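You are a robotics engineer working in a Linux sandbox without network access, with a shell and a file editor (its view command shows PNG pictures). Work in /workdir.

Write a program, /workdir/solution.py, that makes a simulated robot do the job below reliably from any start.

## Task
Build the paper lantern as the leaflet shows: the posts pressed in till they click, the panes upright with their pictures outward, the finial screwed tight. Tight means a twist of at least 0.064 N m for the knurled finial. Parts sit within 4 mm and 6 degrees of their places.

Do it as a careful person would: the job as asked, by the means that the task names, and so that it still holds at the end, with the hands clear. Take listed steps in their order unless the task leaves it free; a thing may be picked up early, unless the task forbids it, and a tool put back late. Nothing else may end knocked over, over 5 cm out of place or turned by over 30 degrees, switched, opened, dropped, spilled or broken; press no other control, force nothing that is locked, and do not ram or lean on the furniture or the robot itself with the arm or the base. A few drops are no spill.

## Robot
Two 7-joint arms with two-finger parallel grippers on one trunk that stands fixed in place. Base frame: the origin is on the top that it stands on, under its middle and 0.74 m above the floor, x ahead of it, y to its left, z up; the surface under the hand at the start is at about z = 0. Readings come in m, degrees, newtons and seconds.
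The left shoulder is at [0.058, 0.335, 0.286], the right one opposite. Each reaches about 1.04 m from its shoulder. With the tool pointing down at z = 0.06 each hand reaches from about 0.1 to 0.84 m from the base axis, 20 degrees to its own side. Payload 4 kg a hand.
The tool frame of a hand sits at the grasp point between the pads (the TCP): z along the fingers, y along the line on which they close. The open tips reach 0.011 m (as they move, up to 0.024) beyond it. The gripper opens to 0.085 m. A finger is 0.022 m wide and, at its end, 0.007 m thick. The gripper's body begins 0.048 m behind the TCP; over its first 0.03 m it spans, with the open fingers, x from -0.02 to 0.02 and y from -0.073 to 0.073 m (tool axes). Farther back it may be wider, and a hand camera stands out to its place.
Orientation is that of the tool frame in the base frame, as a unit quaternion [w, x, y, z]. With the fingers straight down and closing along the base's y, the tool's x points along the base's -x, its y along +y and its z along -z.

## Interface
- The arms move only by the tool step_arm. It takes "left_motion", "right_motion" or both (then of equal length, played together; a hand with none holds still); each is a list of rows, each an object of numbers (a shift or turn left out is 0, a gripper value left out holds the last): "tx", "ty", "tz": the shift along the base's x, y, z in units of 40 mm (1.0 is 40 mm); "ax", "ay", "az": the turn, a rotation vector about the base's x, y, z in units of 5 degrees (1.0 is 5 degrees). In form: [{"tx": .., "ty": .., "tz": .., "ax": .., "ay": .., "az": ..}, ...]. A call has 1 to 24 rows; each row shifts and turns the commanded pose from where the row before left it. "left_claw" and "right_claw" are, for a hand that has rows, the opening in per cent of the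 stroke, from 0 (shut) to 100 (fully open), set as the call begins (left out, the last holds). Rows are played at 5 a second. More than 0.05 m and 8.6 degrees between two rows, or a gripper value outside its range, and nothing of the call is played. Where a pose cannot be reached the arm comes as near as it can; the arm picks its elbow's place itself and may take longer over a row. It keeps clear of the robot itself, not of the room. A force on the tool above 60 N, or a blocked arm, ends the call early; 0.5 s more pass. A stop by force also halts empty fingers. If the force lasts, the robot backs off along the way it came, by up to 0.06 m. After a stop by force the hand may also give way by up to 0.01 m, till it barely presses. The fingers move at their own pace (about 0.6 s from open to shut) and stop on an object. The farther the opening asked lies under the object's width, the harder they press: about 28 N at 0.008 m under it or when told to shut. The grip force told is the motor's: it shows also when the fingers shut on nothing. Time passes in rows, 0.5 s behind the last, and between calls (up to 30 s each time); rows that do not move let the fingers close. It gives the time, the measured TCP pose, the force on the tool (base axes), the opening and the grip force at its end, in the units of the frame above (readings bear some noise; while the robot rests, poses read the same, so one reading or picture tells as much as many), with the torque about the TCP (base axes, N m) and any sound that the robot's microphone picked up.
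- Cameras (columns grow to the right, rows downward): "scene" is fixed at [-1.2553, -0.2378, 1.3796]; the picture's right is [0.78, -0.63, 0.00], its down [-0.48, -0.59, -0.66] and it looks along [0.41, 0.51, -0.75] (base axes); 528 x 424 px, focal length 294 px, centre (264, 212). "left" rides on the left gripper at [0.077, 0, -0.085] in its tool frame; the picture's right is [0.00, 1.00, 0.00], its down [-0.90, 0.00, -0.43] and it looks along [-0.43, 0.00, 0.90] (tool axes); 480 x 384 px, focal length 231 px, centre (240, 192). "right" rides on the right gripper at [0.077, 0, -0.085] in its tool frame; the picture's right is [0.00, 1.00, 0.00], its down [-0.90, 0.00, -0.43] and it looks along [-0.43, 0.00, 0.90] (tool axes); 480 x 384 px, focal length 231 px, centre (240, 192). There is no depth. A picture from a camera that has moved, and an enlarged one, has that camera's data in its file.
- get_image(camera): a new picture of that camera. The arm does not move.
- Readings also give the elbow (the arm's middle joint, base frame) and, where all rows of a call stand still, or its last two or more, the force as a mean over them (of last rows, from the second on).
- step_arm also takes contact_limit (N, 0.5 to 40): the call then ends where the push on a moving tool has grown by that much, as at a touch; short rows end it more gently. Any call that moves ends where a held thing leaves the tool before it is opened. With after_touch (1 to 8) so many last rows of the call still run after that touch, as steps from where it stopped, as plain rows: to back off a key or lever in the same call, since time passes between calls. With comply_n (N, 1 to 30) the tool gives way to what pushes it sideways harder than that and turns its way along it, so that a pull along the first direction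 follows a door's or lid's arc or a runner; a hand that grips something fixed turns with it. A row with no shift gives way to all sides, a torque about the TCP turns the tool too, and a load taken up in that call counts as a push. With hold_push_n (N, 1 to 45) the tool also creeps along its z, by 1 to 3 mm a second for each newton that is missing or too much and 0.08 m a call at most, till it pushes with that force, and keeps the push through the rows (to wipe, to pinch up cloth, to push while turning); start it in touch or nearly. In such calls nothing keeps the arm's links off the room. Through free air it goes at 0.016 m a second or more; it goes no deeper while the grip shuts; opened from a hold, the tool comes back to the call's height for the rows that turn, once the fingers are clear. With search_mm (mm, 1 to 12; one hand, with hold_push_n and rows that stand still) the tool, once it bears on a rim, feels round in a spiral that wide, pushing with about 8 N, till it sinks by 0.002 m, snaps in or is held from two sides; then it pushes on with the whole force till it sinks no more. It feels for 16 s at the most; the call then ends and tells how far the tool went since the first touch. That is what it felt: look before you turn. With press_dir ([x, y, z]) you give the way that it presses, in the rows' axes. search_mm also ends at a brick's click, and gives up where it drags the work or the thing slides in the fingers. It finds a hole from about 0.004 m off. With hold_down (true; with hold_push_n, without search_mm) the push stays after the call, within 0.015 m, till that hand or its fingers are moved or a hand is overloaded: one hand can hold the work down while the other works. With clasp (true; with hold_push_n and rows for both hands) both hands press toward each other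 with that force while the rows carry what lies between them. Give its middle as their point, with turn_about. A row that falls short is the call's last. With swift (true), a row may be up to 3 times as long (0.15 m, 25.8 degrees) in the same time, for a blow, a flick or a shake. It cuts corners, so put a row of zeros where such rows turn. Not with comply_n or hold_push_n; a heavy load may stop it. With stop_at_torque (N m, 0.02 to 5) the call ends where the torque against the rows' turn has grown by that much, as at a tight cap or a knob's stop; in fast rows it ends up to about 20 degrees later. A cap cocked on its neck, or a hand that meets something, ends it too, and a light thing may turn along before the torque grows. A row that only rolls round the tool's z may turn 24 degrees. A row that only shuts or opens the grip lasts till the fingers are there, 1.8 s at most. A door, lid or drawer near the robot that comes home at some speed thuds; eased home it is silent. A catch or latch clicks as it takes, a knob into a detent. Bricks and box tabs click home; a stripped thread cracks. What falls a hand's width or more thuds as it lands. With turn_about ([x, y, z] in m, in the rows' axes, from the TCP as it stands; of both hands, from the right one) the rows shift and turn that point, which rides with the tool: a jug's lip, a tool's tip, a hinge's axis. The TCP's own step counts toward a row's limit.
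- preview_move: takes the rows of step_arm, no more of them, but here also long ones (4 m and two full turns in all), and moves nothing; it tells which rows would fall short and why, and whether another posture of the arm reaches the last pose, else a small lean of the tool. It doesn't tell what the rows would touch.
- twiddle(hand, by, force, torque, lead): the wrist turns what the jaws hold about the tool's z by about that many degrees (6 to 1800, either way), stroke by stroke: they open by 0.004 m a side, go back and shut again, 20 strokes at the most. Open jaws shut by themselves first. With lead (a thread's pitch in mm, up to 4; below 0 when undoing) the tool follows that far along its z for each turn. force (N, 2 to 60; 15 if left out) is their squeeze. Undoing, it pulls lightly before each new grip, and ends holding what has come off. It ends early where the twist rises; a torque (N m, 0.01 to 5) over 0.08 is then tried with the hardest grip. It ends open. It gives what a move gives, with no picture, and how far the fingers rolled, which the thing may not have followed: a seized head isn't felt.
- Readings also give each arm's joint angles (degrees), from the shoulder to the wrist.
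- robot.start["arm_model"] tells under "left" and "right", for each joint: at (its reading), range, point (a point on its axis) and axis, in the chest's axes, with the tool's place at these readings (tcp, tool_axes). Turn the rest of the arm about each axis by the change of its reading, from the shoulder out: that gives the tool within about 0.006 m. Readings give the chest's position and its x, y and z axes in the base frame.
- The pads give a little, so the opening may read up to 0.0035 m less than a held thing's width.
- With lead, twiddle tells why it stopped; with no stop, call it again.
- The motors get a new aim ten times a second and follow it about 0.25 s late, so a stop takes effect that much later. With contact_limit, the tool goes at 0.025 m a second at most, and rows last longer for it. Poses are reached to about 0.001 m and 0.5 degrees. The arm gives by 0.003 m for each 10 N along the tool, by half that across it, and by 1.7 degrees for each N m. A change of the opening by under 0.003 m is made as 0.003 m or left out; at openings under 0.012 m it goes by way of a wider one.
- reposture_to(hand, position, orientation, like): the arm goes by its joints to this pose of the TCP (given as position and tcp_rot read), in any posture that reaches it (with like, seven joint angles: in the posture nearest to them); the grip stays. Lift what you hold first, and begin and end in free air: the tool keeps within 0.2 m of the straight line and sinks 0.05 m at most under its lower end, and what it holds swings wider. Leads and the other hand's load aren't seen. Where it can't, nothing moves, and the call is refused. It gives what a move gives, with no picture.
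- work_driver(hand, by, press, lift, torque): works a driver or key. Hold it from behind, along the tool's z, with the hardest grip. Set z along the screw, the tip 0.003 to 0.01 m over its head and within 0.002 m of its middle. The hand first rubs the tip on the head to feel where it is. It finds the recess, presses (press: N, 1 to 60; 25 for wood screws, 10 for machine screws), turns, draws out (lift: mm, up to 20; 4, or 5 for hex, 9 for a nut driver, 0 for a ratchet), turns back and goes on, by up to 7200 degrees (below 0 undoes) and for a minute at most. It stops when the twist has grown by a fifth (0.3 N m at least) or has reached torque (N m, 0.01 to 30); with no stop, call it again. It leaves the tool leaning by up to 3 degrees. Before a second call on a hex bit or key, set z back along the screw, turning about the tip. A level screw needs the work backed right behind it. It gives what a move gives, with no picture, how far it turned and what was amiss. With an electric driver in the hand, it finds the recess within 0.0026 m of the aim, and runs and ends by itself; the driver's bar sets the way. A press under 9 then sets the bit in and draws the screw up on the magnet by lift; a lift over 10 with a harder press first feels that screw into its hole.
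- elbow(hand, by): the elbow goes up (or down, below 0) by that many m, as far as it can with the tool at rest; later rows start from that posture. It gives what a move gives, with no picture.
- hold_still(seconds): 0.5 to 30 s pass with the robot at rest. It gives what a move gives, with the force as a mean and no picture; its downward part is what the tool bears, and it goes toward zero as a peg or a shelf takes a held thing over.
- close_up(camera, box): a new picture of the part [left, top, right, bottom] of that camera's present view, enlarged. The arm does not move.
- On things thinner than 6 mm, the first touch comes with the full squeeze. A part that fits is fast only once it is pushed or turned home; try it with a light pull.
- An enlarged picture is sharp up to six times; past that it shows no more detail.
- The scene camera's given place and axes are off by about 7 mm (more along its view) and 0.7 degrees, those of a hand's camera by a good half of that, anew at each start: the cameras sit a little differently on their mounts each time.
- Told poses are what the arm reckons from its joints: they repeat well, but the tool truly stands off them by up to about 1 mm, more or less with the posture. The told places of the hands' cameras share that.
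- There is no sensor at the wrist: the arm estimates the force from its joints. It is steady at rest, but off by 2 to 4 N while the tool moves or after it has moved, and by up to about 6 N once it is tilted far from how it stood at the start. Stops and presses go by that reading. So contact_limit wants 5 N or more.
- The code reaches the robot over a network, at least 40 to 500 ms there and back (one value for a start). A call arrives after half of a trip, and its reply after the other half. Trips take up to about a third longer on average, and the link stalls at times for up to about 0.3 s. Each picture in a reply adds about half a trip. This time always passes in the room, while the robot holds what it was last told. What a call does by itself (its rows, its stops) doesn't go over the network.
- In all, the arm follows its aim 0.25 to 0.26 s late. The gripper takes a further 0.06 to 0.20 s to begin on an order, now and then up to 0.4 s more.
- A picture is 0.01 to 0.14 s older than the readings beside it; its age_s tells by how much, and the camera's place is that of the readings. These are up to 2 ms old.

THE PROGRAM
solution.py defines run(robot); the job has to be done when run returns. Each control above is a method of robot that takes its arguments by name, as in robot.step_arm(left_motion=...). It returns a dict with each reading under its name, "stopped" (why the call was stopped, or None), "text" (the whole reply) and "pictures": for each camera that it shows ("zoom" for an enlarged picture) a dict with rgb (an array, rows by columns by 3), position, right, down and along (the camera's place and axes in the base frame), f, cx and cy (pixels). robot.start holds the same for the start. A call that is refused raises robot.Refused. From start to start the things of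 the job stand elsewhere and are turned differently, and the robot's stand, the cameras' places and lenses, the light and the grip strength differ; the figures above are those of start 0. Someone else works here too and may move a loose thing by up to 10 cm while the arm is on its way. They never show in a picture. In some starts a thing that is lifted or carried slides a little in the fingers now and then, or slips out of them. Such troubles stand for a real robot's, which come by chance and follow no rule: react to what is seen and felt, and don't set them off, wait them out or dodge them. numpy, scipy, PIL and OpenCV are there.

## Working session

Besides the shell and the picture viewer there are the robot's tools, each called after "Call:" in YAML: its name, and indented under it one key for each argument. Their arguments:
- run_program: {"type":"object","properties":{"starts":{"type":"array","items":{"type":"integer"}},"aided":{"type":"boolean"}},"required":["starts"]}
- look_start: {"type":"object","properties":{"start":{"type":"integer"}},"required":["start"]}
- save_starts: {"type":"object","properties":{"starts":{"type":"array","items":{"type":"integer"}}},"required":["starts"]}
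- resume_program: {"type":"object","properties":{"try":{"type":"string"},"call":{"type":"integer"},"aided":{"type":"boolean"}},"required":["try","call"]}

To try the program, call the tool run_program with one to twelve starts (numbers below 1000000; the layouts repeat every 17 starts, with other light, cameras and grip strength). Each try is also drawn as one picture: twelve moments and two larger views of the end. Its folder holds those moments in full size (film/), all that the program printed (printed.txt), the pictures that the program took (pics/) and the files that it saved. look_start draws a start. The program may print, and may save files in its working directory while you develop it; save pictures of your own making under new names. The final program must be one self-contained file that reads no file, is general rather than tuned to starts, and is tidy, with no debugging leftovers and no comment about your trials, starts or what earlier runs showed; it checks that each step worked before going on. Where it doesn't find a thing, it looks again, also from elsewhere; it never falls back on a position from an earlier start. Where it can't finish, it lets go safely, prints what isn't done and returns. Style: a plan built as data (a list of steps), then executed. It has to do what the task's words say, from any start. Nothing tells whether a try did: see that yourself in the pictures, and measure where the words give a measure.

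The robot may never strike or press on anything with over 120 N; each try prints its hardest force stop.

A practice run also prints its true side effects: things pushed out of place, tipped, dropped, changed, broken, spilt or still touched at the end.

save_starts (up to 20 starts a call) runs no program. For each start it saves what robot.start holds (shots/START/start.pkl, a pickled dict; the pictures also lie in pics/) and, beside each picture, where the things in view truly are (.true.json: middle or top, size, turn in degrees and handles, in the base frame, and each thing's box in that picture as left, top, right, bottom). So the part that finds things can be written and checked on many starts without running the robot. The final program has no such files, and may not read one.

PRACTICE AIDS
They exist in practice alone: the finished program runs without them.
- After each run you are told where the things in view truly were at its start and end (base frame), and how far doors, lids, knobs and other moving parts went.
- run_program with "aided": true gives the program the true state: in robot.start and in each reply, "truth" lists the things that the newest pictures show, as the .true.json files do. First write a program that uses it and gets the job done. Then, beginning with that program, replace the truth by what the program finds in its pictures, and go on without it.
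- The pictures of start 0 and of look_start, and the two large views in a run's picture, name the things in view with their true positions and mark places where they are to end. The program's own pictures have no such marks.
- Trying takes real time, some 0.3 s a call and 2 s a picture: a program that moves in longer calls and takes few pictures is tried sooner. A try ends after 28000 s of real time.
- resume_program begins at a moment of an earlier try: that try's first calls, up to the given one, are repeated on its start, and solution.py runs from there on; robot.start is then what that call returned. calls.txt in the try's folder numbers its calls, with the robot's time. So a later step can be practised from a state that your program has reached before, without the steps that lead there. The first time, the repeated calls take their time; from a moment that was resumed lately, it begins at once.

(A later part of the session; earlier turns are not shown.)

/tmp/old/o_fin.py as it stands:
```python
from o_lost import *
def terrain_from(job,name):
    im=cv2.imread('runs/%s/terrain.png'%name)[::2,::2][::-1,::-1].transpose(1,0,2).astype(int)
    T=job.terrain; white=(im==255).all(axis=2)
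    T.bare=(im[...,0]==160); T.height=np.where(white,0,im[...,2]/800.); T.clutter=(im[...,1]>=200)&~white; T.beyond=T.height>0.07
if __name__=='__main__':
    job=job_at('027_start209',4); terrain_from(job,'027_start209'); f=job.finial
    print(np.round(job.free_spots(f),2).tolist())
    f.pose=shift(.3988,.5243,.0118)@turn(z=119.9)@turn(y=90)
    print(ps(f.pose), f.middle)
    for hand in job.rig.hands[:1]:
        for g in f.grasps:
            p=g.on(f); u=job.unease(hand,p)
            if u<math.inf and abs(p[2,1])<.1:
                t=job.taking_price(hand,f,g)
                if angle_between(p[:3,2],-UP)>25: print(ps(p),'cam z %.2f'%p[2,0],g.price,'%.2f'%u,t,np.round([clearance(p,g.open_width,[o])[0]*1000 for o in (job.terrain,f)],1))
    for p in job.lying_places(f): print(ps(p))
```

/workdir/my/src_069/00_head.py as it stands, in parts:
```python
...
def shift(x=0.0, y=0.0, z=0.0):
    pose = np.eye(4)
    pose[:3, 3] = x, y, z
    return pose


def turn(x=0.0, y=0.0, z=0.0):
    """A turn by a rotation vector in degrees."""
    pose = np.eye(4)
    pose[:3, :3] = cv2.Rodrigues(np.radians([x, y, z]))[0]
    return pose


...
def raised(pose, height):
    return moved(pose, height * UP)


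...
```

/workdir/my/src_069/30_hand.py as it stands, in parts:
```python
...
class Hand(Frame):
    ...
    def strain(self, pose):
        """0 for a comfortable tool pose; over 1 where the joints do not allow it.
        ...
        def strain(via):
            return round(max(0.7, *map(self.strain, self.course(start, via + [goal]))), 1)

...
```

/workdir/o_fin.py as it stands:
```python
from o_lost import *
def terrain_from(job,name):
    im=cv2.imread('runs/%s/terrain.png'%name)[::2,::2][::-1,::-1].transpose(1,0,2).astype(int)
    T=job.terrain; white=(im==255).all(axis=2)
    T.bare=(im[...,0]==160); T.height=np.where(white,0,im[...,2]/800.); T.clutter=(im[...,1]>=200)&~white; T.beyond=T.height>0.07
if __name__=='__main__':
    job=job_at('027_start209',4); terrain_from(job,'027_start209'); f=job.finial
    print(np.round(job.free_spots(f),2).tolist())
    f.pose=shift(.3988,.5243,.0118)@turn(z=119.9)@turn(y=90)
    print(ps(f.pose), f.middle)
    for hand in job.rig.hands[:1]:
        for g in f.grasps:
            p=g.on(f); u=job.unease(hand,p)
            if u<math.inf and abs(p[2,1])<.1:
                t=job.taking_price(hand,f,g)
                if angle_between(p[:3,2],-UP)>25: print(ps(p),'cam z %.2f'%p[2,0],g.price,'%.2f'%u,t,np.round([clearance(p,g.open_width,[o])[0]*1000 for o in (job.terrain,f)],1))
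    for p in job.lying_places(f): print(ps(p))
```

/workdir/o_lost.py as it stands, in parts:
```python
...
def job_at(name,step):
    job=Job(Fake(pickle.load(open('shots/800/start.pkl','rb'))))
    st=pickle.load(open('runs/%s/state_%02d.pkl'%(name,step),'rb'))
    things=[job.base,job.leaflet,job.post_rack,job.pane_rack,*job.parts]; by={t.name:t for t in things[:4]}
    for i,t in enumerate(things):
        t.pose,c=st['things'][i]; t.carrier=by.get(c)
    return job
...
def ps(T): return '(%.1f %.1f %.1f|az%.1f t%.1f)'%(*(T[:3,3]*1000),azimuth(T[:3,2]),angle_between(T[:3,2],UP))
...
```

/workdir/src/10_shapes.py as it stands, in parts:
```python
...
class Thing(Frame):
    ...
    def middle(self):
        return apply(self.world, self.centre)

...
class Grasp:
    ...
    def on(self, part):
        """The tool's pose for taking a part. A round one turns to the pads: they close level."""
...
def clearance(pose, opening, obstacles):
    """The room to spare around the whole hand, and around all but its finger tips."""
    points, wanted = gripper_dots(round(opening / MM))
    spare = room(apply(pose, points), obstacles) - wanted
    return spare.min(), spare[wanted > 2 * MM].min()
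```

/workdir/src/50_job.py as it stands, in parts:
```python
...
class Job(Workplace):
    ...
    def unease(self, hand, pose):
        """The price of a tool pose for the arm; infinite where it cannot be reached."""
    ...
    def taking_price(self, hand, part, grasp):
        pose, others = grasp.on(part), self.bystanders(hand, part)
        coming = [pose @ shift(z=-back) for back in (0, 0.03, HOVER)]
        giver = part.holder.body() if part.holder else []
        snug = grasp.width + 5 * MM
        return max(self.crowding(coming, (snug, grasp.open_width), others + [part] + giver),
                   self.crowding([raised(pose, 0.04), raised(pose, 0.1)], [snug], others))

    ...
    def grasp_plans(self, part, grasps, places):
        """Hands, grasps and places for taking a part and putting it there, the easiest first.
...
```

Call:
run_program:
  starts: [367,368,369,370,371,372,373,374,375,376]
  aided: true

```text
start 367: the program ran to its end; ended at 1953 s after 1241 calls; force stops 0; side effects: none; picture: runs/077_start367/film.png
truly, at the start (base frame, m): battery tea light middle [0.446, -0.02, 0.019], turned 62.0 degrees; star pane middle [0.246, 0.321, 0.058], turned -74.0 degrees; tree pane middle [0.207, 0.189, 0.058], turned -74.0 degrees; moon pane middle [0.175, 0.301, 0.058], turned -74.0 degrees; house pane middle [0.284, 0.212, 0.058], turned -74.0 degrees; lantern roof middle [0.419, -0.251, 0.029], turned -89.0 degrees; grooved post middle [0.252, -0.141, 0.069], turned -110.0 degrees; grooved post middle [0.308, -0.161, 0.069], turned -110.0 degrees; grooved post middle [0.231, -0.197, 0.069], turned -110.0 degrees; grooved post middle [0.288, -0.218, 0.069], turned -110.0 degrees; leaflet middle [0.604,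 -0.02, 0.133], turned -90.0 degrees; folded pink t-shirt middle [0.539, 0.335, 0.031], turned 91.0 degrees; post rack middle [0.27, -0.179, 0.011], turned -110.0 degrees; folded pink t-shirt middle [0.54, 0.343, 0.01], turned 89.0 degrees; pane rack middle [0.227, 0.255, 0.011], turned -74.0 degrees; lantern base middle [0.3, 0.0, 0.013], turned -90.0 degrees
truly, at the end (base frame, m): tree pane middle [0.301, -0.045, 0.078], turned 0.0 degrees; moon pane middle [0.299, 0.045, 0.078], turned 180.0 degrees; lantern roof middle [0.308, -0.012, 0.159], turned -89.0 degrees; grooved post middle [0.255, 0.045, 0.073], turned -90.0 degrees; grooved post middle [0.255, -0.045, 0.073], turned -90.0 degrees; grooved post middle [0.345, 0.045, 0.073], turned -90.0 degrees; grooved post middle [0.345, -0.045, 0.073], turned -90.0 degrees; knurled finial middle [0.49, -0.509, 0.016], turned 86.0 degrees; teal pen cap middle [0.501, -0.674, 0.036], turned 90.0 degrees; pink t-shirt middle [0.529, 0.683, 0.03], its own corners (two of the hem, then the upper outer ends) [[0.564, 0.672, 0.002], [0.554, 0.614, 0.002], [0.573, 0.651, 0.023], [0.494, 0.683, 0.002]], the middle of its top edge [0.496, 0.62, 0.002], 21% lying open
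sliding in the star pane: the star pane has left the fingers
putting on the roof: the roof has left the fingers
putting on the roof: the base is nowhere to be seen
putting on the roof: the base is nowhere to be seen
putting on the roof: the base is nowhere to be seen
putting on the roof: the base is nowhere to be seen
putting on the roof: the base is nowhere to be seen
putting on the roof: the base is nowhere to be seen
putting on the roof: the base is nowhere to be seen
putting on the roof: the base is nowhere to be seen
putting on the roof: the base is nowhere to be seen
Not done: putting on the roof; putting on the finial; screwing the finial tight; standing clear

start 368: the program ran to its end; ended at 1108 s after 657 calls; force stops 0; side effects: none; picture: runs/077_start368/film.png
truly, at the start (base frame, m): battery tea light middle [0.195, 0.117, 0.019], turned -164.0 degrees; star pane middle [0.27, 0.354, 0.058], turned -67.0 degrees; tree pane middle [0.247, 0.219, 0.058], turned -67.0 degrees; moon pane middle [0.202, 0.326, 0.058], turned -67.0 degrees; house pane middle [0.321, 0.25, 0.058], turned -67.0 degrees; lantern roof middle [0.411, -0.245, 0.029], turned -162.0 degrees; grooved post middle [0.162, -0.122, 0.069], turned -78.0 degrees; grooved post middle [0.221, -0.11, 0.069], turned -78.0 degrees; grooved post middle [0.175, -0.181, 0.069], turned -78.0 degrees; knurled finial middle [0.436, 0.02, 0.012], turned -177.0 degrees; leaflet middle [0.604, -0.02, 0.133], turned -90.0 degrees; folded pink t-shirt middle [0.539, 0.335, 0.031], turned 91.0 degrees; lantern base middle [0.3, 0.0, 0.013], turned -90.0 degrees; folded pink t-shirt middle [0.54, 0.344, 0.01], turned 89.0 degrees; post rack middle [0.198, -0.145, 0.011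], turned -78.0 degrees; pane rack middle [0.259, 0.287, 0.011], turned -67.0 degrees
truly, at the end (base frame, m): battery tea light middle [0.301, 0.001, 0.039], turned -165.0 degrees; star pane middle [0.255, 0.0, 0.078], turned -90.0 degrees; tree pane middle [0.299, -0.045, 0.078], turned 0.0 degrees; moon pane middle [0.3, 0.046, 0.078], turned 180.0 degrees; house pane middle [0.345, 0.001, 0.078], turned 90.0 degrees; lantern roof middle [0.3, 0.0, 0.153], turned -179.0 degrees; grooved post middle [0.255, -0.045, 0.073], turned -90.0 degrees; grooved post middle [0.255, 0.045, 0.073], turned -89.0 degrees; grooved post middle [0.345, -0.045, 0.073], turned -90.0 degrees; grooved post middle [0.345, 0.045, 0.073], turned -90.0 degrees; knurled finial middle [0.3, 0.0, 0.188], turned 30.0 degrees; teal pen cap middle [0.501, -0.674, 0.036], turned 90.0 degrees; pink t-shirt middle [0.528, 0.684, 0.03], its own corners (two of the hem, then the upper outer ends) [[0.563, 0.672, 0.002], [0.554, 0.614, 0.002], [0.573, 0.651, 0.023], [0.494, 0.683, 0.002]], the middle of its top edge [0.496, 0.62, 0.002], 21% lying open
sliding in the house pane: the house pane has left the fingers
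putting on the roof: the roof has left the fingers
The lantern is built.

start 369: the program ran to its end; ended at 1576 s after 877 calls; force stops 0; side effects: none; picture: runs/077_start369/film.png
truly, at the start (base frame, m): star pane middle [0.326, 0.373, 0.058], turned -94.0 degrees; tree pane middle [0.244, 0.262, 0.058], turned -94.0 degrees; moon pane middle [0.251, 0.378, 0.058], turned -94.0 degrees; house pane middle [0.324, 0.256, 0.058], turned -94.0 degrees; lantern roof middle [0.402, -0.109, 0.029], turned -88.0 degrees; grooved post middle [0.123, -0.08, 0.069], turned -62.0 degrees; grooved post middle [0.176, -0.052, 0.069], turned -62.0 degrees; grooved post middle [0.151, -0.133, 0.069], turned -62.0 degrees; knurled finial middle [0.459, 0.114, 0.012], turned -163.0 degrees; lantern base middle [0.3, 0.1, 0.013], turned -90.0 degrees; leaflet middle [0.604, 0.08, 0.133], turned -90.0 degrees; folded pink t-shirt middle [0.539, 0.435, 0.031], turned 91.0 degrees; folded pink t-shirt middle [0.54, 0.443, 0.01], turned 89.0 degrees; post rack middle [0.163, -0.093, 0.011], turned -62.0 degrees; pane rack middle [0.285, 0.317, 0.011], turned -94.0 degrees
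truly, at the end (base frame, m): battery tea light middle [0.301, 0.101, 0.039], turned 126.0 degrees; star pane middle [0.255, 0.099, 0.078], turned -90.0 degrees; tree pane middle [0.3, 0.056, 0.078], turned 0.0 degrees; moon pane middle [0.301, 0.145, 0.078], turned 180.0 degrees; house pane middle [0.345, 0.099, 0.078], turned 90.0 degrees; lantern roof middle [0.301, 0.101, 0.153], turned -90.0 degrees; grooved post middle [0.255, 0.145, 0.073], turned -89.0 degrees; grooved post middle [0.345, 0.145, 0.073], turned -89.0 degrees; grooved post middle [0.255, 0.055, 0.073], turned 180.0 degrees; grooved post middle [0.345, 0.055, 0.073], turned -90.0 degrees; knurled finial middle [0.301, 0.101, 0.188], turned 16.0 degrees; teal pen cap middle [0.501, -0.574, 0.036], turned 90.0 degrees; leaflet middle [0.296, -0.785, 0.133], turned 90.0 degrees; peg board middle [0.53, -0.6, 0.012], turned 90.0 degrees; folded pink t-shirt middle [0.539, 0.435, 0.031], turned 91.0 degrees; brass ring middle [0.56, -0.574, 0.016], turned 90.0 degrees
standing the finial up: the finial has left the fingers
pressing in post 4: the post has left the fingers
pressing in post 4: the post is not seen in its place
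setting in the tea light: the tea light has left the fingers
sliding in the star pane: the star pane has left the fingers
putting on the roof: the roof has left the fingers
The lantern is built.

start 370: the program ran to its end; ended at 1318 s after 810 calls; force stops 0; side effects: none; picture: runs/077_start370/film.png
truly, at the start (base frame, m): battery tea light middle [0.37, 0.046, 0.019], turned -123.0 degrees; star pane middle [0.259, 0.411, 0.058], turned -107.0 degrees; house pane middle [0.231, 0.298, 0.058], turned -107.0 degrees; lantern roof middle [0.334, -0.174, 0.029], turned -88.0 degrees; grooved post middle [0.157, -0.019, 0.069], turned -118.0 degrees; grooved post middle [0.21, -0.047, 0.069], turned -118.0 degrees; grooved post middle [0.129, -0.072, 0.069], turned -118.0 degrees; grooved post middle [0.182, -0.1, 0.069], turned -118.0 degrees; knurled finial middle [0.379, 0.119, 0.012], turned -10.0 degrees; leaflet middle [0.554, 0.08, 0.133], turned -90.0 degrees; folded pink t-shirt middle [0.489, 0.435, 0.031], turned 91.0 degrees; folded pink t-shirt middle [0.49, 0.443, 0.01], turned 89.0 degrees; lantern base middle [0.25, 0.1, 0.013], turned -90.0 degrees; pink t-shirt middle [0.479, 0.783, 0.03], its own corners (two of the hem, then the upper outer ends) [[0.514, 0.772, 0.002], [0.504, 0.714, 0.002], [0.523, 0.751, 0.023], [0.444, 0.783, 0.002]], the middle of its top edge [0.446, 0.72, 0.002], 21% lying open; post rack middle [0.169, -0.06, 0.011], turned -118.0 degrees; pane rack middle [0.206, 0.366, 0.011], turned -107.0 degrees
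truly, at the end (base frame, m): battery tea light middle [0.251, 0.1, 0.039], turned -123.0 degrees; star pane middle [0.205, 0.099, 0.078], turned -90.0 degrees; tree pane middle [0.25, 0.055, 0.078], turned 0.0 degrees; moon pane middle [0.251, 0.144, 0.078], turned -180.0 degrees; house pane middle [0.295, 0.099, 0.078], turned 90.0 degrees; lantern roof middle [0.25, 0.1, 0.153], turned -89.0 degrees; grooved post middle [0.295, 0.145, 0.073], turned -91.0 degrees; grooved post middle [0.295, 0.055, 0.073], turned -90.0 degrees; grooved post middle [0.205, 0.145, 0.073], turned -91.0 degrees; grooved post middle [0.205, 0.055, 0.073], turned -90.0 degrees; knurled finial middle [0.25, 0.1, 0.188], turned 15.0 degrees; teal pen cap middle [0.451, -0.574, 0.036], turned 90.0 degrees; leaflet middle [0.246, -0.785, 0.133], turned 90.0 degrees; folded pink t-shirt middle [0.489, 0.435, 0.031], turned 91.0 degrees; brass ring middle [0.51, -0.574, 0.016], turned 90.0 degrees; peg board middle [0.48, -0.6, 0.012], turned 90.0 degrees
sliding in the star pane: the star pane has left the fingers
putting on the roof: the roof has left the fingers
putting on the roof: the roof has left the fingers
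putting on the finial: the finial has left the fingers
The lantern is built.

start 371: the program ran to its end; ended at 1007 s after 603 calls; force stops 0; side effects: none; picture: runs/077_start371/film.png
truly, at the start (base frame, m): battery tea light middle [0.186, -0.1, 0.019], turned -40.0 degrees; star pane middle [0.317, 0.275, 0.058], turned -125.0 degrees; tree pane middle [0.19, 0.222, 0.058], turned -125.0 degrees; moon pane middle [0.256, 0.318, 0.058], turned -125.0 degrees; house pane middle [0.256, 0.177, 0.058], turned -125.0 degrees; lantern roof middle [0.42, -0.187, 0.029], turned -89.0 degrees; grooved post middle [0.258, -0.25, 0.069], turned -95.0 degrees; grooved post middle [0.317, -0.256, 0.069], turned -95.0 degrees; grooved post middle [0.252, -0.31, 0.069], turned -95.0 degrees; grooved post middle [0.312, -0.316, 0.069], turned -95.0 degrees; leaflet middle [0.604, -0.02, 0.133], turned -90.0 degrees; lantern base middle [0.3, 0.0, 0.013], turned -90.0 degrees; folded pink t-shirt middle [0.539, 0.335, 0.031], turned 91.0 degrees; post rack middle [0.285, -0.283, 0.011], turned -95.0 degrees; pane rack middle [0.253, 0.249, 0.011], turned -125.0 degrees; folded pink t-shirt middle [0.54, 0.344, 0.01], turned 89.0 degrees
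truly, at the end (base frame, m): battery tea light middle [0.301, 0.0, 0.039], turned -40.0 degrees; star pane middle [0.256, 0.0, 0.078], turned -90.0 degrees; tree pane middle [0.301, -0.044, 0.078], turned 0.0 degrees; moon pane middle [0.301, 0.045, 0.078], turned -180.0 degrees; house pane middle [0.345, -0.001, 0.078], turned 90.0 degrees; lantern roof middle [0.3, 0.0, 0.153], turned -89.0 degrees; grooved post middle [0.255, -0.045, 0.073], turned -89.0 degrees; grooved post middle [0.345, 0.045, 0.073], turned -90.0 degrees; grooved post middle [0.255, 0.045, 0.073], turned -89.0 degrees; grooved post middle [0.345, -0.045, 0.073], turned -90.0 degrees; knurled finial middle [0.3, 0.0, 0.188], turned 91.0 degrees; teal pen cap middle [0.501, -0.674, 0.036], turned 90.0 degrees; pink t-shirt middle [0.528, 0.684, 0.03], its own corners (two of the hem, then the upper outer ends) [[0.563, 0.672, 0.002], [0.554, 0.614, 0.002], [0.573, 0.651, 0.023], [0.494, 0.683, 0.002]], the middle of its top edge [0.496, 0.62, 0.002], 21% lying open
sliding in the house pane: the house pane has left the fingers
putting on the roof: the roof has left the fingers
The lantern is built.

start 372: the program ran to its end; ended at 1367 s after 815 calls; force stops 0; side effects: none; picture: runs/077_start372/film.png
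truly, at the start (base frame, m): battery tea light middle [0.39, -0.076, 0.019], turned 7.0 degrees; star pane middle [0.244, 0.033, 0.058], turned -122.0 degrees; tree pane middle [0.119, -0.025, 0.058], turned -122.0 degrees; moon pane middle [0.181, 0.073, 0.058], turned -122.0 degrees; house pane middle [0.187, -0.068, 0.058], turned -122.0 degrees; lantern roof middle [0.43, -0.446, 0.029], turned -89.0 degrees; grooved post middle [0.258, -0.369, 0.069], turned -110.0 degrees; grooved post middle [0.314, -0.39, 0.069], turned -110.0 degrees; grooved post middle [0.237, -0.425, 0.069], turned -110.0 degrees; grooved post middle [0.293, -0.446, 0.069], turned -110.0 degrees; knurled finial middle [0.284, -0.596, 0.012], turned -95.0 degrees; leaflet middle [0.604, -0.22, 0.133], turned -90.0 degrees; post rack middle [0.275, -0.408, 0.011], turned -110.0 degrees; folded pink t-shirt middle [0.539, 0.135, 0.031], turned 91.0 degrees; folded pink t-shirt middle [0.54, 0.144, 0.01], turned 89.0 degrees; lantern base middle [0.3, -0.2, 0.013], turned -90.0 degrees
truly, at the end (base frame, m): star pane middle [0.255, -0.201, 0.078], turned -90.0 degrees; tree pane middle [0.301, -0.245, 0.078], turned -1.0 degrees; moon pane middle [0.301, -0.156, 0.078], turned 180.0 degrees; house pane middle [0.344, -0.2, 0.078], turned 90.0 degrees; lantern roof middle [0.3, -0.2, 0.153], turned 1.0 degrees; grooved post middle [0.345, -0.155, 0.073], turned -90.0 degrees; grooved post middle [0.345, -0.245, 0.073], turned -90.0 degrees; grooved post middle [0.255, -0.155, 0.073], turned -90.0 degrees; grooved post middle [0.255, -0.245, 0.073], turned -90.0 degrees; knurled finial middle [0.3, -0.2, 0.188], turned -138.0 degrees; pink t-shirt middle [0.529, 0.484, 0.03], its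 own corners (two of the hem, then the upper outer ends) [[0.563, 0.472, 0.002], [0.554, 0.414, 0.002], [0.573, 0.451, 0.023], [0.494, 0.483, 0.002]], the middle of its top edge [0.496, 0.42, 0.002], 21% lying open; teal pen cap middle [0.501, -0.874, 0.036], turned 90.0 degrees
sliding in the moon pane: the moon pane has left the fingers
putting on the roof: the roof has left the fingers
The lantern is built.

start 373: the program ran to its end; ended at 1403 s after 839 calls; force stops 0; side effects: none; picture: runs/077_start373/film.png
truly, at the start (base frame, m): battery tea light middle [0.46, 0.009, 0.019], turned 78.0 degrees; tree pane middle [0.194, 0.141, 0.058], turned -87.0 degrees; house pane middle [0.274, 0.146, 0.058], turned -87.0 degrees; lantern roof middle [0.385, -0.231, 0.029], turned -109.0 degrees; grooved post middle [0.158, -0.34, 0.069], turned -58.0 degrees; grooved post middle [0.241, -0.358, 0.069], turned -58.0 degrees; leaflet middle [0.604, -0.07, 0.133], turned -90.0 degrees; folded pink t-shirt middle [0.539, 0.285, 0.031], turned 91.0 degrees; folded pink t-shirt middle [0.54, 0.294, 0.01], turned 89.0 degrees; lantern base middle [0.3, -0.05, 0.013], turned -90.0 degrees; post rack middle [0.2, -0.349, 0.011], turned -58.0 degrees
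truly, at the end (base frame, m): battery tea light middle [0.3, -0.051, 0.039], turned 162.0 degrees; star pane middle [0.255, -0.05, 0.078], turned -90.0 degrees; tree pane middle [0.3, -0.094, 0.078], turned 0.0 degrees; moon pane middle [0.299, -0.005, 0.078], turned 180.0 degrees; house pane middle [0.345, -0.05, 0.078], turned 90.0 degrees; lantern roof middle [0.3, -0.05, 0.153], turned -89.0 degrees; grooved post middle [0.345, -0.005, 0.073], turned -90.0 degrees; grooved post middle [0.255, -0.095, 0.073], turned 0.0 degrees; grooved post middle [0.255, -0.005, 0.073], turned 1.0 degrees; grooved post middle [0.345, -0.095, 0.073], turned -1.0 degrees; knurled finial middle [0.3, -0.05, 0.188], turned -59.0 degrees; pink t-shirt middle [0.529, 0.634, 0.03], its own corners (two of the hem, then the upper outer ends) [[0.563, 0.622, 0.002], [0.554, 0.564, 0.002], [0.573, 0.601, 0.023], [0.494, 0.633, 0.002]], the middle of its top edge [0.496, 0.57, 0.002], 21% lying open; teal pen cap middle [0.501, -0.724, 0.036], turned 90.0 degrees
setting in the tea light: the tea light has left the fingers
sliding in the moon pane: the moon pane has left the fingers
sliding in the moon pane: the fingers missed the moon pane
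sliding in the moon pane: the moon pane has left the fingers
putting on the roof: the roof has left the fingers
The lantern is built.

start 374: the program ran to its end; ended at 980 s after 754 calls; force stops 0; side effects: none; picture: runs/077_start374/film.png
truly, at the start (base frame, m): battery tea light middle [0.337, 0.007, 0.019], turned 74.0 degrees; star pane middle [0.427, 0.345, 0.058], turned -157.0 degrees; tree pane middle [0.291, 0.368, 0.058], turned -157.0 degrees; moon pane middle [0.398, 0.413, 0.058], turned -157.0 degrees; house pane middle [0.323, 0.294, 0.058], turned -157.0 degrees; lantern roof middle [0.211, -0.069, 0.029], turned -117.0 degrees; grooved post middle [0.075, 0.158, 0.069], turned -120.0 degrees; grooved post middle [0.127, 0.128, 0.069], turned -120.0 degrees; grooved post middle [0.045, 0.106, 0.069], turned -120.0 degrees; grooved post middle [0.097, 0.076, 0.069], turned -120.0 degrees; knurled finial middle [0.209, -0.229, 0.012], turned 171.0 degrees; leaflet middle [0.483, -0.088, 0.133], turned -135.0 degrees; lantern base middle [0.283, 0.141, 0.013], turned -135.0 degrees; pane rack middle [0.359, 0.356, 0.011], turned -157.0 degrees; post rack middle [0.086, 0.117, 0.011], turned -120.0 degrees
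truly, at the end (base frame, m): battery tea light middle [0.284, 0.142, 0.039], turned 29.0 degrees; star pane middle [0.43, 0.338, 0.058], turned -157.0 degrees; tree pane middle [0.37, 0.363, 0.023], turned -48.0 degrees; moon pane middle [0.315, 0.173, 0.078], turned 135.0 degrees; house pane middle [0.315, 0.11, 0.078], turned 45.0 degrees; lantern roof middle [0.211, -0.069, 0.029], turned -117.0 degrees; grooved post middle [0.22, 0.141, 0.073], turned -134.0 degrees; grooved post middle [0.283, 0.078, 0.073], turned -135.0 degrees; grooved post middle [0.283, 0.205, 0.073], turned -135.0 degrees; grooved post middle [0.347, 0.142, 0.073], turned -135.0 degrees; knurled finial middle [0.41, 0.049, 0.016], turned 108.0 degrees
calibrating the right camera: the left hand does not get to where it should
pressing in post 2: the post has left the fingers
sliding in the tree pane: the tree pane has left the fingers
sliding in the tree pane: no hand gets at the tree pane
sliding in the tree pane: no hand gets at the tree pane
sliding in the tree pane: no hand gets at the tree pane
sliding in the tree pane: no hand gets at the tree pane
sliding in the tree pane: no hand gets at the tree pane
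sliding in the tree pane: no hand gets at the tree pane
sliding in the tree pane: no hand gets at the tree pane
sliding in the tree pane: no hand gets at the tree pane
sliding in the tree pane: no hand gets at the tree pane
letting go: the left hand does not get to where it should
Not done: sliding in the tree pane; sliding in the star pane; putting on the roof; putting on the finial; screwing the finial tight; standing clear

start 375: the program ran to its end; ended at 1212 s after 639 calls; force stops 0; side effects: none; picture: runs/077_start375/film.png
truly, at the start (base frame, m): battery tea light middle [0.242, -0.278, 0.019], turned 176.0 degrees; star pane middle [0.268, 0.406, 0.058], turned -90.0 degrees; tree pane middle [0.194, 0.29, 0.058], turned -90.0 degrees; moon pane middle [0.194, 0.406, 0.058], turned -90.0 degrees; house pane middle [0.274, 0.29, 0.058], turned -90.0 degrees; lantern roof middle [0.378, -0.084, 0.029], turned -174.0 degrees; grooved post middle [0.211, -0.047, 0.069], turned -126.0 degrees; grooved post middle [0.259, -0.082, 0.069], turned -126.0 degrees; grooved post middle [0.176, -0.096, 0.069], turned -126.0 degrees; grooved post middle [0.224, -0.131, 0.069], turned -126.0 degrees; knurled finial middle [0.437, 0.181, 0.012], turned 46.0 degrees; folded pink t-shirt middle [0.539, 0.435, 0.031], turned 91.0 degrees; folded pink t-shirt middle [0.54, 0.443, 0.01], turned 89.0 degrees; post rack middle [0.218, -0.089, 0.011], turned -126.0 degrees; lantern base middle [0.3, 0.1, 0.013], turned -90.0 degrees; leaflet middle [0.604, 0.08, 0.133], turned -90.0 degrees
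truly, at the end (base frame, m): battery tea light middle [0.3, 0.099, 0.039], turned 176.0 degrees; star pane middle [0.255, 0.1, 0.078], turned -90.0 degrees; tree pane middle [0.299, 0.056, 0.078], turned 0.0 degrees; moon pane middle [0.3, 0.145, 0.078], turned 180.0 degrees; house pane middle [0.345, 0.099, 0.078], turned 90.0 degrees; lantern roof middle [0.3, 0.1, 0.153], turned -179.0 degrees; grooved post middle [0.345, 0.145, 0.073], turned -90.0 degrees; grooved post middle [0.345, 0.055, 0.073], turned -90.0 degrees; grooved post middle [0.255, 0.055, 0.073], turned -90.0 degrees; grooved post middle [0.255, 0.145, 0.073], turned -90.0 degrees; knurled finial middle [0.3, 0.1, 0.188], turned 104.0 degrees; teal pen cap middle [0.501, -0.574, 0.036], turned 90.0 degrees; leaflet middle [0.296, -0.785, 0.133], turned 90.0 degrees; folded pink t-shirt middle [0.539, 0.435, 0.031], turned 91.0 degrees; peg board middle [0.53, -0.6, 0.012], turned 90.0 degrees; brass ring middle [0.56, -0.574, 0.016], turned 90.0 degrees
sliding in the tree pane: the tree pane has left the fingers
putting on the roof: the roof has left the fingers
The lantern is built.

start 376: the program ran to its end; ended at 1702 s after 1001 calls; force stops 0; side effects: none; picture: runs/077_start376/film.png
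truly, at the start (base frame, m): battery tea light middle [0.421, -0.313, 0.019], turned 31.0 degrees; star pane middle [0.301, 0.34, 0.058], turned -75.0 degrees; tree pane middle [0.26, 0.208, 0.058], turned -75.0 degrees; moon pane middle [0.23, 0.32, 0.058], turned -75.0 degrees; house pane middle [0.337, 0.229, 0.058], turned -75.0 degrees; lantern roof middle [0.405, -0.2, 0.029], turned -90.0 degrees; grooved post middle [0.196, -0.26, 0.069], turned -67.0 degrees; grooved post middle [0.251, -0.236, 0.069], turned -67.0 degrees; knurled finial middle [0.43, 0.017, 0.012], turned 55.0 degrees; leaflet middle [0.604, -0.02, 0.133], turned -90.0 degrees; lantern base middle [0.3, 0.0, 0.013], turned -90.0 degrees; post rack middle [0.236, -0.275, 0.011], turned -67.0 degrees; folded pink t-shirt middle [0.539, 0.335, 0.031], turned 91.0 degrees; pane rack middle [0.281, 0.274, 0.011], turned -75.0 degrees; folded pink t-shirt middle [0.54, 0.344, 0.01], turned 89.0 degrees
truly, at the end (base frame, m): battery tea light middle [0.3, 0.0, 0.039], turned 31.0 degrees; star pane middle [0.255, -0.001, 0.078], turned -90.0 degrees; tree pane middle [0.301, -0.044, 0.078], turned 0.0 degrees; moon pane middle [0.301, 0.046, 0.078], turned 180.0 degrees; house pane middle [0.345, 0.0, 0.078], turned 90.0 degrees; lantern roof middle [0.3, 0.001, 0.153], turned -90.0 degrees; grooved post middle [0.345, -0.045, 0.073], turned -90.0 degrees; grooved post middle [0.345, 0.045, 0.073], turned -90.0 degrees; grooved post middle [0.255, -0.045, 0.073], turned 0.0 degrees; grooved post middle [0.255, 0.045, 0.073], turned -90.0 degrees; knurled finial middle [0.3, 0.001, 0.188], turned 107.0 degrees; teal pen cap middle [0.501, -0.674, 0.036], turned 90.0 degrees; pink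 t-shirt middle [0.528, 0.684, 0.03], its own corners (two of the hem, then the upper outer ends) [[0.563, 0.672, 0.002], [0.554, 0.614, 0.002], [0.573, 0.651, 0.023], [0.494, 0.683, 0.002]], the middle of its top edge [0.496, 0.62, 0.002], 21% lying open
standing the finial up: the finial has left the fingers
pressing in post 3: the post has left the fingers
pressing in post 3: the post is not seen in its place
sliding in the house pane: the house pane has left the fingers
sliding in the house pane: the house pane has left the fingers
sliding in the house pane: the house pane has left the fingers
sliding in the house pane: the fingers missed the house pane
sliding in the house pane: the house pane has left the fingers
The lantern is built.
```

```bash
cd /workdir && grep -v "^      #" runs/077_start367/log.txt | awk '/STEP putting on the roof/{f=1} f' | cut -c1-200 | head -50; echo; grep -v "^      #" runs/077_start374/log.txt | awk '/STEP sliding in the tree/{f=1} f' | cut -c1-200 | head -32; grep -n -B6 "TROUBLE.*does not get" runs/077_start374/log.txt | cut -c1-240
```

```text
STEP putting on the roof t830 call 499
   grasp roof right pick (416.0 -250.7 56.5|y-0.0 t180.0) strain 0.31 place (299.7 0.5 182.1|y0.2 t179.9) strain 0.00 cpu0.2
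   fit081 t840 roof 0.98 (418.9 -251.1 0.2|y0.9 t0.0) | roof[3.0,-0.4,0.2,0,0,0.9] cpu0.1
   home_in [-0.1 -0.  -0.2] -> [-0.1 -0.  -0.2] ang 0.23
   fit082 t845 roof 0.96 (418.8 -251.3 0.7|y1.0 t0.0) | roof[-0.1,-0.2,0.5,0,0,0.1] cpu0.1
   DROP roof (319.2 -41.3 168.4|y0.3 t0.3) share 0.81
   TROUBLE t857 the roof has left the fingers
   fit083 t878 roof 0.14 (303.2 0.5 127.5|y1.3 t1.3) base 0.62  post 0.81  post 0.00  post 0.85  post 0.79  | base[0.4,0.1,-0.7,0,0,-0.5] View[1.0,0.6,-0.5,0,-0.1,0] roof[3.0,0,2.5,1.0,-0.7,1.7] cpu0.
   search base (134.5 -84.5 0.0|y43.0 t0.0) -0.00
   search base (300.0 0.4 0.0|y85.9 t0.0) 0.02
   search post rack (269.1 -178.6 0.0|y70.3 t0.0) 0.66
   search pane rack (221.3 252.5 0.0|y15.6 t0.0) 0.88
   search base (295.8 -4.2 0.0|y85.9 t0.0) 0.06
   search base (295.8 10.0 0.0|y85.9 t0.0) 0.07
   search base (295.8 -5.8 0.0|y3.9 t0.0) 0.07
   search base (367.9 568.8 0.0|y27.3 t0.0) -0.00
   search base (389.1 -310.0 0.0|y58.6 t0.0) -0.00
   TROUBLE t981 the base is nowhere to be seen
   fit084 t1002 roof 0.14 (303.5 0.8 128.0|y1.0 t2.3) base 0.63  post 0.85  post 0.00  post 0.84  post 0.79  | base[0.6,0,-0.6,0,0,-0.5] View[1.3,0.6,-0.5,0,-0.1,0] roof[3.1,0.4,3.0,1.8,-1.3,1.4] cpu0
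   search base (130.3 -88.7 0.0|y46.9 t0.0) -0.00
   search base (300.0 0.4 0.0|y85.9 t0.0) 0.02
   search post rack (269.1 -178.6 0.0|y70.3 t0.0) 0.66
   search pane rack (221.3 252.5 0.0|y15.6 t0.0) 0.88
   search base (295.8 0.0 0.0|y85.9 t0.0) 0.06
   search base (295.8 10.0 0.0|y85.9 t0.0) 0.07
   search base (295.8 -5.8 0.0|y3.9 t0.0) 0.07
   search base (151.5 483.9 0.0|y7.8 t0.0) -0.00
   search base (210.9 -365.1 0.0|y85.9 t0.0) -0.00
   TROUBLE t1101 the base is nowhere to be seen
   fit085 t1123 roof 0.14 (303.2 0.5 127.7|y1.1 t2.2) base 0.60  post 0.79  post 0.00  post 0.88  post 0.75  | base[0.6,0,-0.4,0,0,-0.5] View[1.3,0.7,-0.5,0,-0.1,0] roof[2.9,0,2.5,1.5,-1.5,1.4] cpu0.3
   search base (134.5 -84.5 0.0|y43.0 t0.0) -0.00
   search base (300.0 0.4 0.0|y85.9 t0.0) 0.02
   search post rack (269.1 -178.6 0.0|y70.3 t0.0) 0.66
   search pane rack (221.3 252.5 0.0|y15.6 t0.0) 0.88
   search base (295.8 -4.2 0.0|y85.9 t0.0) 0.06
   search base (295.8 10.0 0.0|y85.9 t0.0) 0.06
   search base (295.8 -5.8 0.0|y3.9 t0.0) 0.07
   search base (321.2 577.3 0.0|y66.4 t0.0) -0.00
   search base (210.9 -369.4 0.0|y82.0 t0.0) -0.00
   TROUBLE t1221 the base is nowhere to be seen
   fit086 t1243 roof 0.14 (303.5 1.1 128.0|y1.0 t2.4) base 0.65  post 0.79  post 0.00  post 0.88  post 0.78  | base[0.7,0.3,-0.5,0,0,-0.5] View[1.3,0.8,-0.6,0,-0.1,0] roof[3.1,0.4,3.0,1.8,-1.4,1.3] cp
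   search base (134.5 -84.5 0.0|y43.0 t0.0) -0.00
   search base (300.0 0.4 0.0|y85.9 t0.0) 0.02
   search post rack (269.1 -178.6 0.0|y70.3 t0.0) 0.66
   search pane rack (221.3 252.5 0.0|y15.6 t0.0) 0.88
   search base (295.8 0.0 0.0|y85.9 t0.0) 0.06
   search base (295.8 10.0 0.0|y85.9 t0.0) 0.07
   search base (295.8 -1.5 0.0|y3.9 t0.0) 0.07
   search base (147.3 479.7 0.0|y11.7 t0.0) -0.00
   search base (393.3 -297.3 0.0|y66.4 t0.0) -0.00

STEP sliding in the tree pane t602 call 454
   grasp tree pane left pick (292.5 363.0 104.6|y-156.8 t175.3) strain 0.74 place (252.2 109.3 127.4|y-44.4 t179.7) strain 0.00 cpu0.6
   fit073 t619 tree pane 0.94 (290.1 370.8 4.9|y-66.5 t3.5) | tree [1.0,-0.9,0,0,1.2,0.3] cpu0.0
   home_in [ 0.5 -0.5  0.2] -> [ 0.5 -0.5  0.2] ang 0.26
   fit074 t624 tree pane 0.92 (290.9 370.9 4.9|y-66.4 t3.5) | tree [-0.3,-0.8,0,0,0,0.1] cpu0.0
   DROP tree pane (282.8 318.1 166.0|y-43.9 t0.2) share 0.75
   TROUBLE t633 the tree pane has left the fingers
   fit075 t639 pane rack 0.97 (357.8 356.1 -0.3|y113.4 t0.0) | pane [-1.4,0.1,-0.2,0,0,-0.1] cpu0.0
   fit076 t642 star pane 0.97 (427.0 343.6 5.5|y113.4 t6.5) | star [0.8,-0.5,-0.1,-0.1,-6.5,0] cpu0.1
  > read_picture star pane t642
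   snow doubtful False (427.0 343.6 5.5|y-66.6 t6.5)
   track077 t650 tree pane 0.87 (408.4 398.4 21.1|y-111.1 t88.7) [370. 363.  22.] r0.22 views 2 call 491 cpu1.6 true [([0.37, 0.363, 0.023], 90)]
   track078 t663 tree pane 0.86 (331.1 327.8 23.4|y-102.5 t90.6) [370. 363.  23.] r0.11 views 3 call 502 cpu2.6 true [([0.37, 0.363, 0.023], 90)]
  > read_picture tree pane t663
   snow doubtful False (331.1 327.8 23.4|y-102.5 t90.6)
   TROUBLE t663 no hand can take the tree pane where it is
  > regroove tree pane t663
   TROUBLE t663 no hand can take the tree pane where it is
  > hand_round tree pane t663
   TROUBLE t663 no hand can take the tree pane where it is
  > drag_clear tree pane t663
   TROUBLE t663 the tree pane would drag along what it lies on
   TROUBLE t663 no hand gets at the tree pane
   fit079 t675 pane rack 0.96 (357.8 356.1 -0.5|y113.4 t0.0) | pane [0,0,-0.2,0,0,0] cpu0.0
   fit080 t678 star pane 0.96 (427.5 344.4 5.2|y113.4 t6.6) | star [1.3,-1.3,-0.3,-0.1,-6.6,0.1] cpu0.1
  > read_picture star pane t678
   snow doubtful False (427.5 344.4 5.2|y-66.6 t6.6)
   track081 t685 tree pane 0.66 (416.7 316.5 22.6|y33.7 t89.7) [381. 355.  23.] r0.22 views 2 call 521 cpu1.5 true [([0.37, 0.363, 0.023], 90)]
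   track082 t704 tree pane 0.97 (330.7 327.7 22.3|y136.5 t90.0) [369. 363.  22.] r0.11 views 3 call 533 cpu2.7 true [([0.37, 0.363, 0.023], 90)]
  > read_picture tree pane t704
   snow doubtful False (330.7 327.7 22.3|y136.5 t90.0)
   TROUBLE t704 no hand can take the tree pane where it is
42-STEP calibrating the right camera t57 call 38
43-      #40 t62.4 step l n11  P[272.8, 287.7, 262.5] F[-1.3, 0.5, -2.1] w85.3/0 J-96,19,-121,122,16,68,84 
44-      #41 t65.2 step l n11  P[311.8, 417.1, 324.9] F[-2.0, 1.6, -1.2] w85.3/0 J-125,12,-116,107,10,77,41 
45-      #42 t68.1 step l n11  P[351.3, 547.0, 388.4] F[-0.8, -0.1, -0.9] w85.3/0 J-160,-20,-96,84,-20,92,14 
46-      #43 t69.7 step l n6  P[368.3, 603.3, 416.4] F[-0.6, 1.0, -0.9] w85.3/0 J-175,-31,-91,71,-32,104,-11 
47-      #44 t70.6 step l n2  P[369.0, 604.2, 417.8] F[-1.8, 1.0, -1.4] w85.3/0 J-175,-32,-89,71,-33,104,-10 
48:   TROUBLE t71 the left hand does not get to where it should
--
797-      #747 preview: left : row 6 (row 6: joint 1 at its end; short by 0.008 m and 4.0 degrees; another posture of the arm reaches 
798-      #749 t964.5 step l n7  P[326.3, 367.1, 257.6] F[-0.9, -1.2, -2.9] w85.0/0 J-141,3,-141,119,13,62,96 
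799-      #750 t967.3 step l n11  P[343.9, 464.6, 323.0] F[-1.3, 0.7, -1.9] w85.0/0 J-153,-8,-121,99,-2,80,58 
800-      #751 t970.2 step l n11  P[361.5, 560.7, 387.7] F[-2.4, 0.7, -1.3] w85.0/0 J-168,-23,-101,80,-22,96,12 
801-      #752 t971.8 step l n6  P[368.5, 601.1, 415.2] F[-1.9, 1.1, -1.6] w85.0/0 J-175,-35,-84,71,-37,107,-5 
802-      #753 t972.6 step l n2  P[369.8, 602.6, 417.5] F[-1.6, 1.1, -1.5] w85.0/0 J-175,-36,-83,71,-38,108,-5 
803:   TROUBLE t973 the left hand does not get to where it should
```

```bash
cd /workdir && cat > o_flat.py <<'E'
from o_fin import *
name='077_start374'
job=job_at(name,13); terrain_from(job,name); p=job.panes['tree']; p.carrier=None; p.askew=True; p.doubtful=False
p.pose=shift(.3307,.3277,.0232)@turn(z=42)@turn(y=90); print(p.middle.round(3)); star=job.panes['star']; print(star.middle.round(3))
for hand in job.rig.hands[:1]:
    for g in p.passing:
        T=g.on(p); u=job.unease(hand,T)
        if g.width>.07 and T[2,2]<-.9:
            print(hand.name,ps(T),'strain %.2f'%hand.strain(T),'u %.2f'%u,job.taking_price(hand,p,g),np.round([clearance(T,g.open_width,[o])[0]*1000 for o in (job.terrain,p,star,job.pane_rack)],1))
star.pose=None
print(next(job.grasp_plans(p,p.passing,[raised(p.world,.1)]),None) is not None)
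E
python3 o_flat.py; grep -n "#5[01][0-9] " runs/077_start367/log.txt | sed -n 1,14p | cut -c1-120
```

```text
[0.37  0.363 0.023]
[0.427 0.345 0.058]
left (369.5 362.7 35.9|az42.0 t180.0) strain 0.79 u 1.07 inf [23.7  1.7 -6.   1.8]
left (359.1 353.3 35.9|az42.0 t180.0) strain 0.85 u 1.15 inf [23.7  1.7 -5.6  1.8]
left (379.9 372.0 35.9|az42.0 t180.0) strain 0.73 u 0.98 inf [23.7  1.7 -6.1  1.8]
left (348.7 343.9 35.9|az42.0 t180.0) strain 0.91 u 1.24 inf [23.7  1.7 -3.8  1.8]
left (390.3 381.4 35.9|az42.0 t180.0) strain 0.66 u 0.89 inf [23.7  1.7 -6.   1.8]
left (369.5 362.7 35.9|az-93.0 t180.0) strain 0.79 u 0.95 inf [23.7  1.7 -6.   1.8]
left (359.1 353.3 35.9|az-93.0 t180.0) strain 0.85 u 1.04 inf [23.7  1.7 -5.6  1.8]
left (379.9 372.0 35.9|az-93.0 t180.0) strain 0.73 u 0.86 inf [23.7  1.7 -6.1  1.8]
left (348.7 343.9 35.9|az-93.0 t180.0) strain 0.91 u 1.13 inf [23.7  1.7 -3.8  1.8]
left (390.3 381.4 35.9|az-93.0 t180.0) strain 0.66 u 0.77 inf [23.7  1.7 -6.   1.8]
True
483:      #501 t835.3 step l n13  P[370.1, 569.8, 420.1] F[-0.2, -1.0, 1.1] w84.8/0 J-0,12,47,76,-7,95,-43 
484:      #503 t838.4 step r n9 {'right_claw': 63.5} P[362.5, -168.2, 172.3] F[-1.6, 0.1, 0.3] w54.0/0 J21,12,-8,121,3,4
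485:      #504 t840.4 step r n6 {'right_claw': 63.5} P[415.9, -250.9, 126.1] F[-0.3, -1.1, 0.9] w54.0/0 J13,22,1,117,-1,
487:      #507 t842.8 step r n3  P[418.9, -251.3, 101.4] F[-0.2, -0.2, 0.8] w54.0/0 J13,26,1,118,-1,36,-10 
488:      #508 t845.4 step r n9 {'contact_limit': 9.0} P[419.0, -251.1, 56.9] F[-1.8, -1.1, 1.0] w54.0/0 J12,32,1,121,-1
491:      #510 t848.0 step r n4 {'right_claw': 0.0} P[419.0, -251.1, 57.0] F[-1.1, -0.7, 1.3] w32.0/26 J12,32,1,121,-1,2
492:      #512 t850.2 step r n5  P[418.8, -251.1, 86.7] F[-1.2, -0.2, -3.2] w32.0/26 J13,28,1,119,-1,33,-10 
493:      #514 t853.3 step r n8  P[319.0, -41.2, 224.9] F[-0.4, -1.2, -0.8] w32.0/26 J41,16,-9,104,3,60,-51 
495:      #515 t854.8 step r n3 {'right_claw': 54.1} P[299.6, 0.1, 226.2] F[-0.4, -1.4, -0.4] w46.4/0 J48,19,-8,100,3,62
496:      #516 t856.8 step r n4 {'right_claw': 0.0} P[299.6, -0.0, 226.6] F[-0.6, -1.6, -0.5] w0.0/21 J48,18,-8,100,3,62
498:      #518 t859.4 step r n7  P[322.7, -190.4, 317.3] F[0.1, -0.5, -1.6] w0.0/21 J32,-1,4,106,1,75,-59 
499:      #519 t862.6 step r n11  P[370.7, -569.6, 420.1] F[-1.0, -0.4, 1.2] w0.0/21 J-4,11,42,76,-6,95,-45 
```

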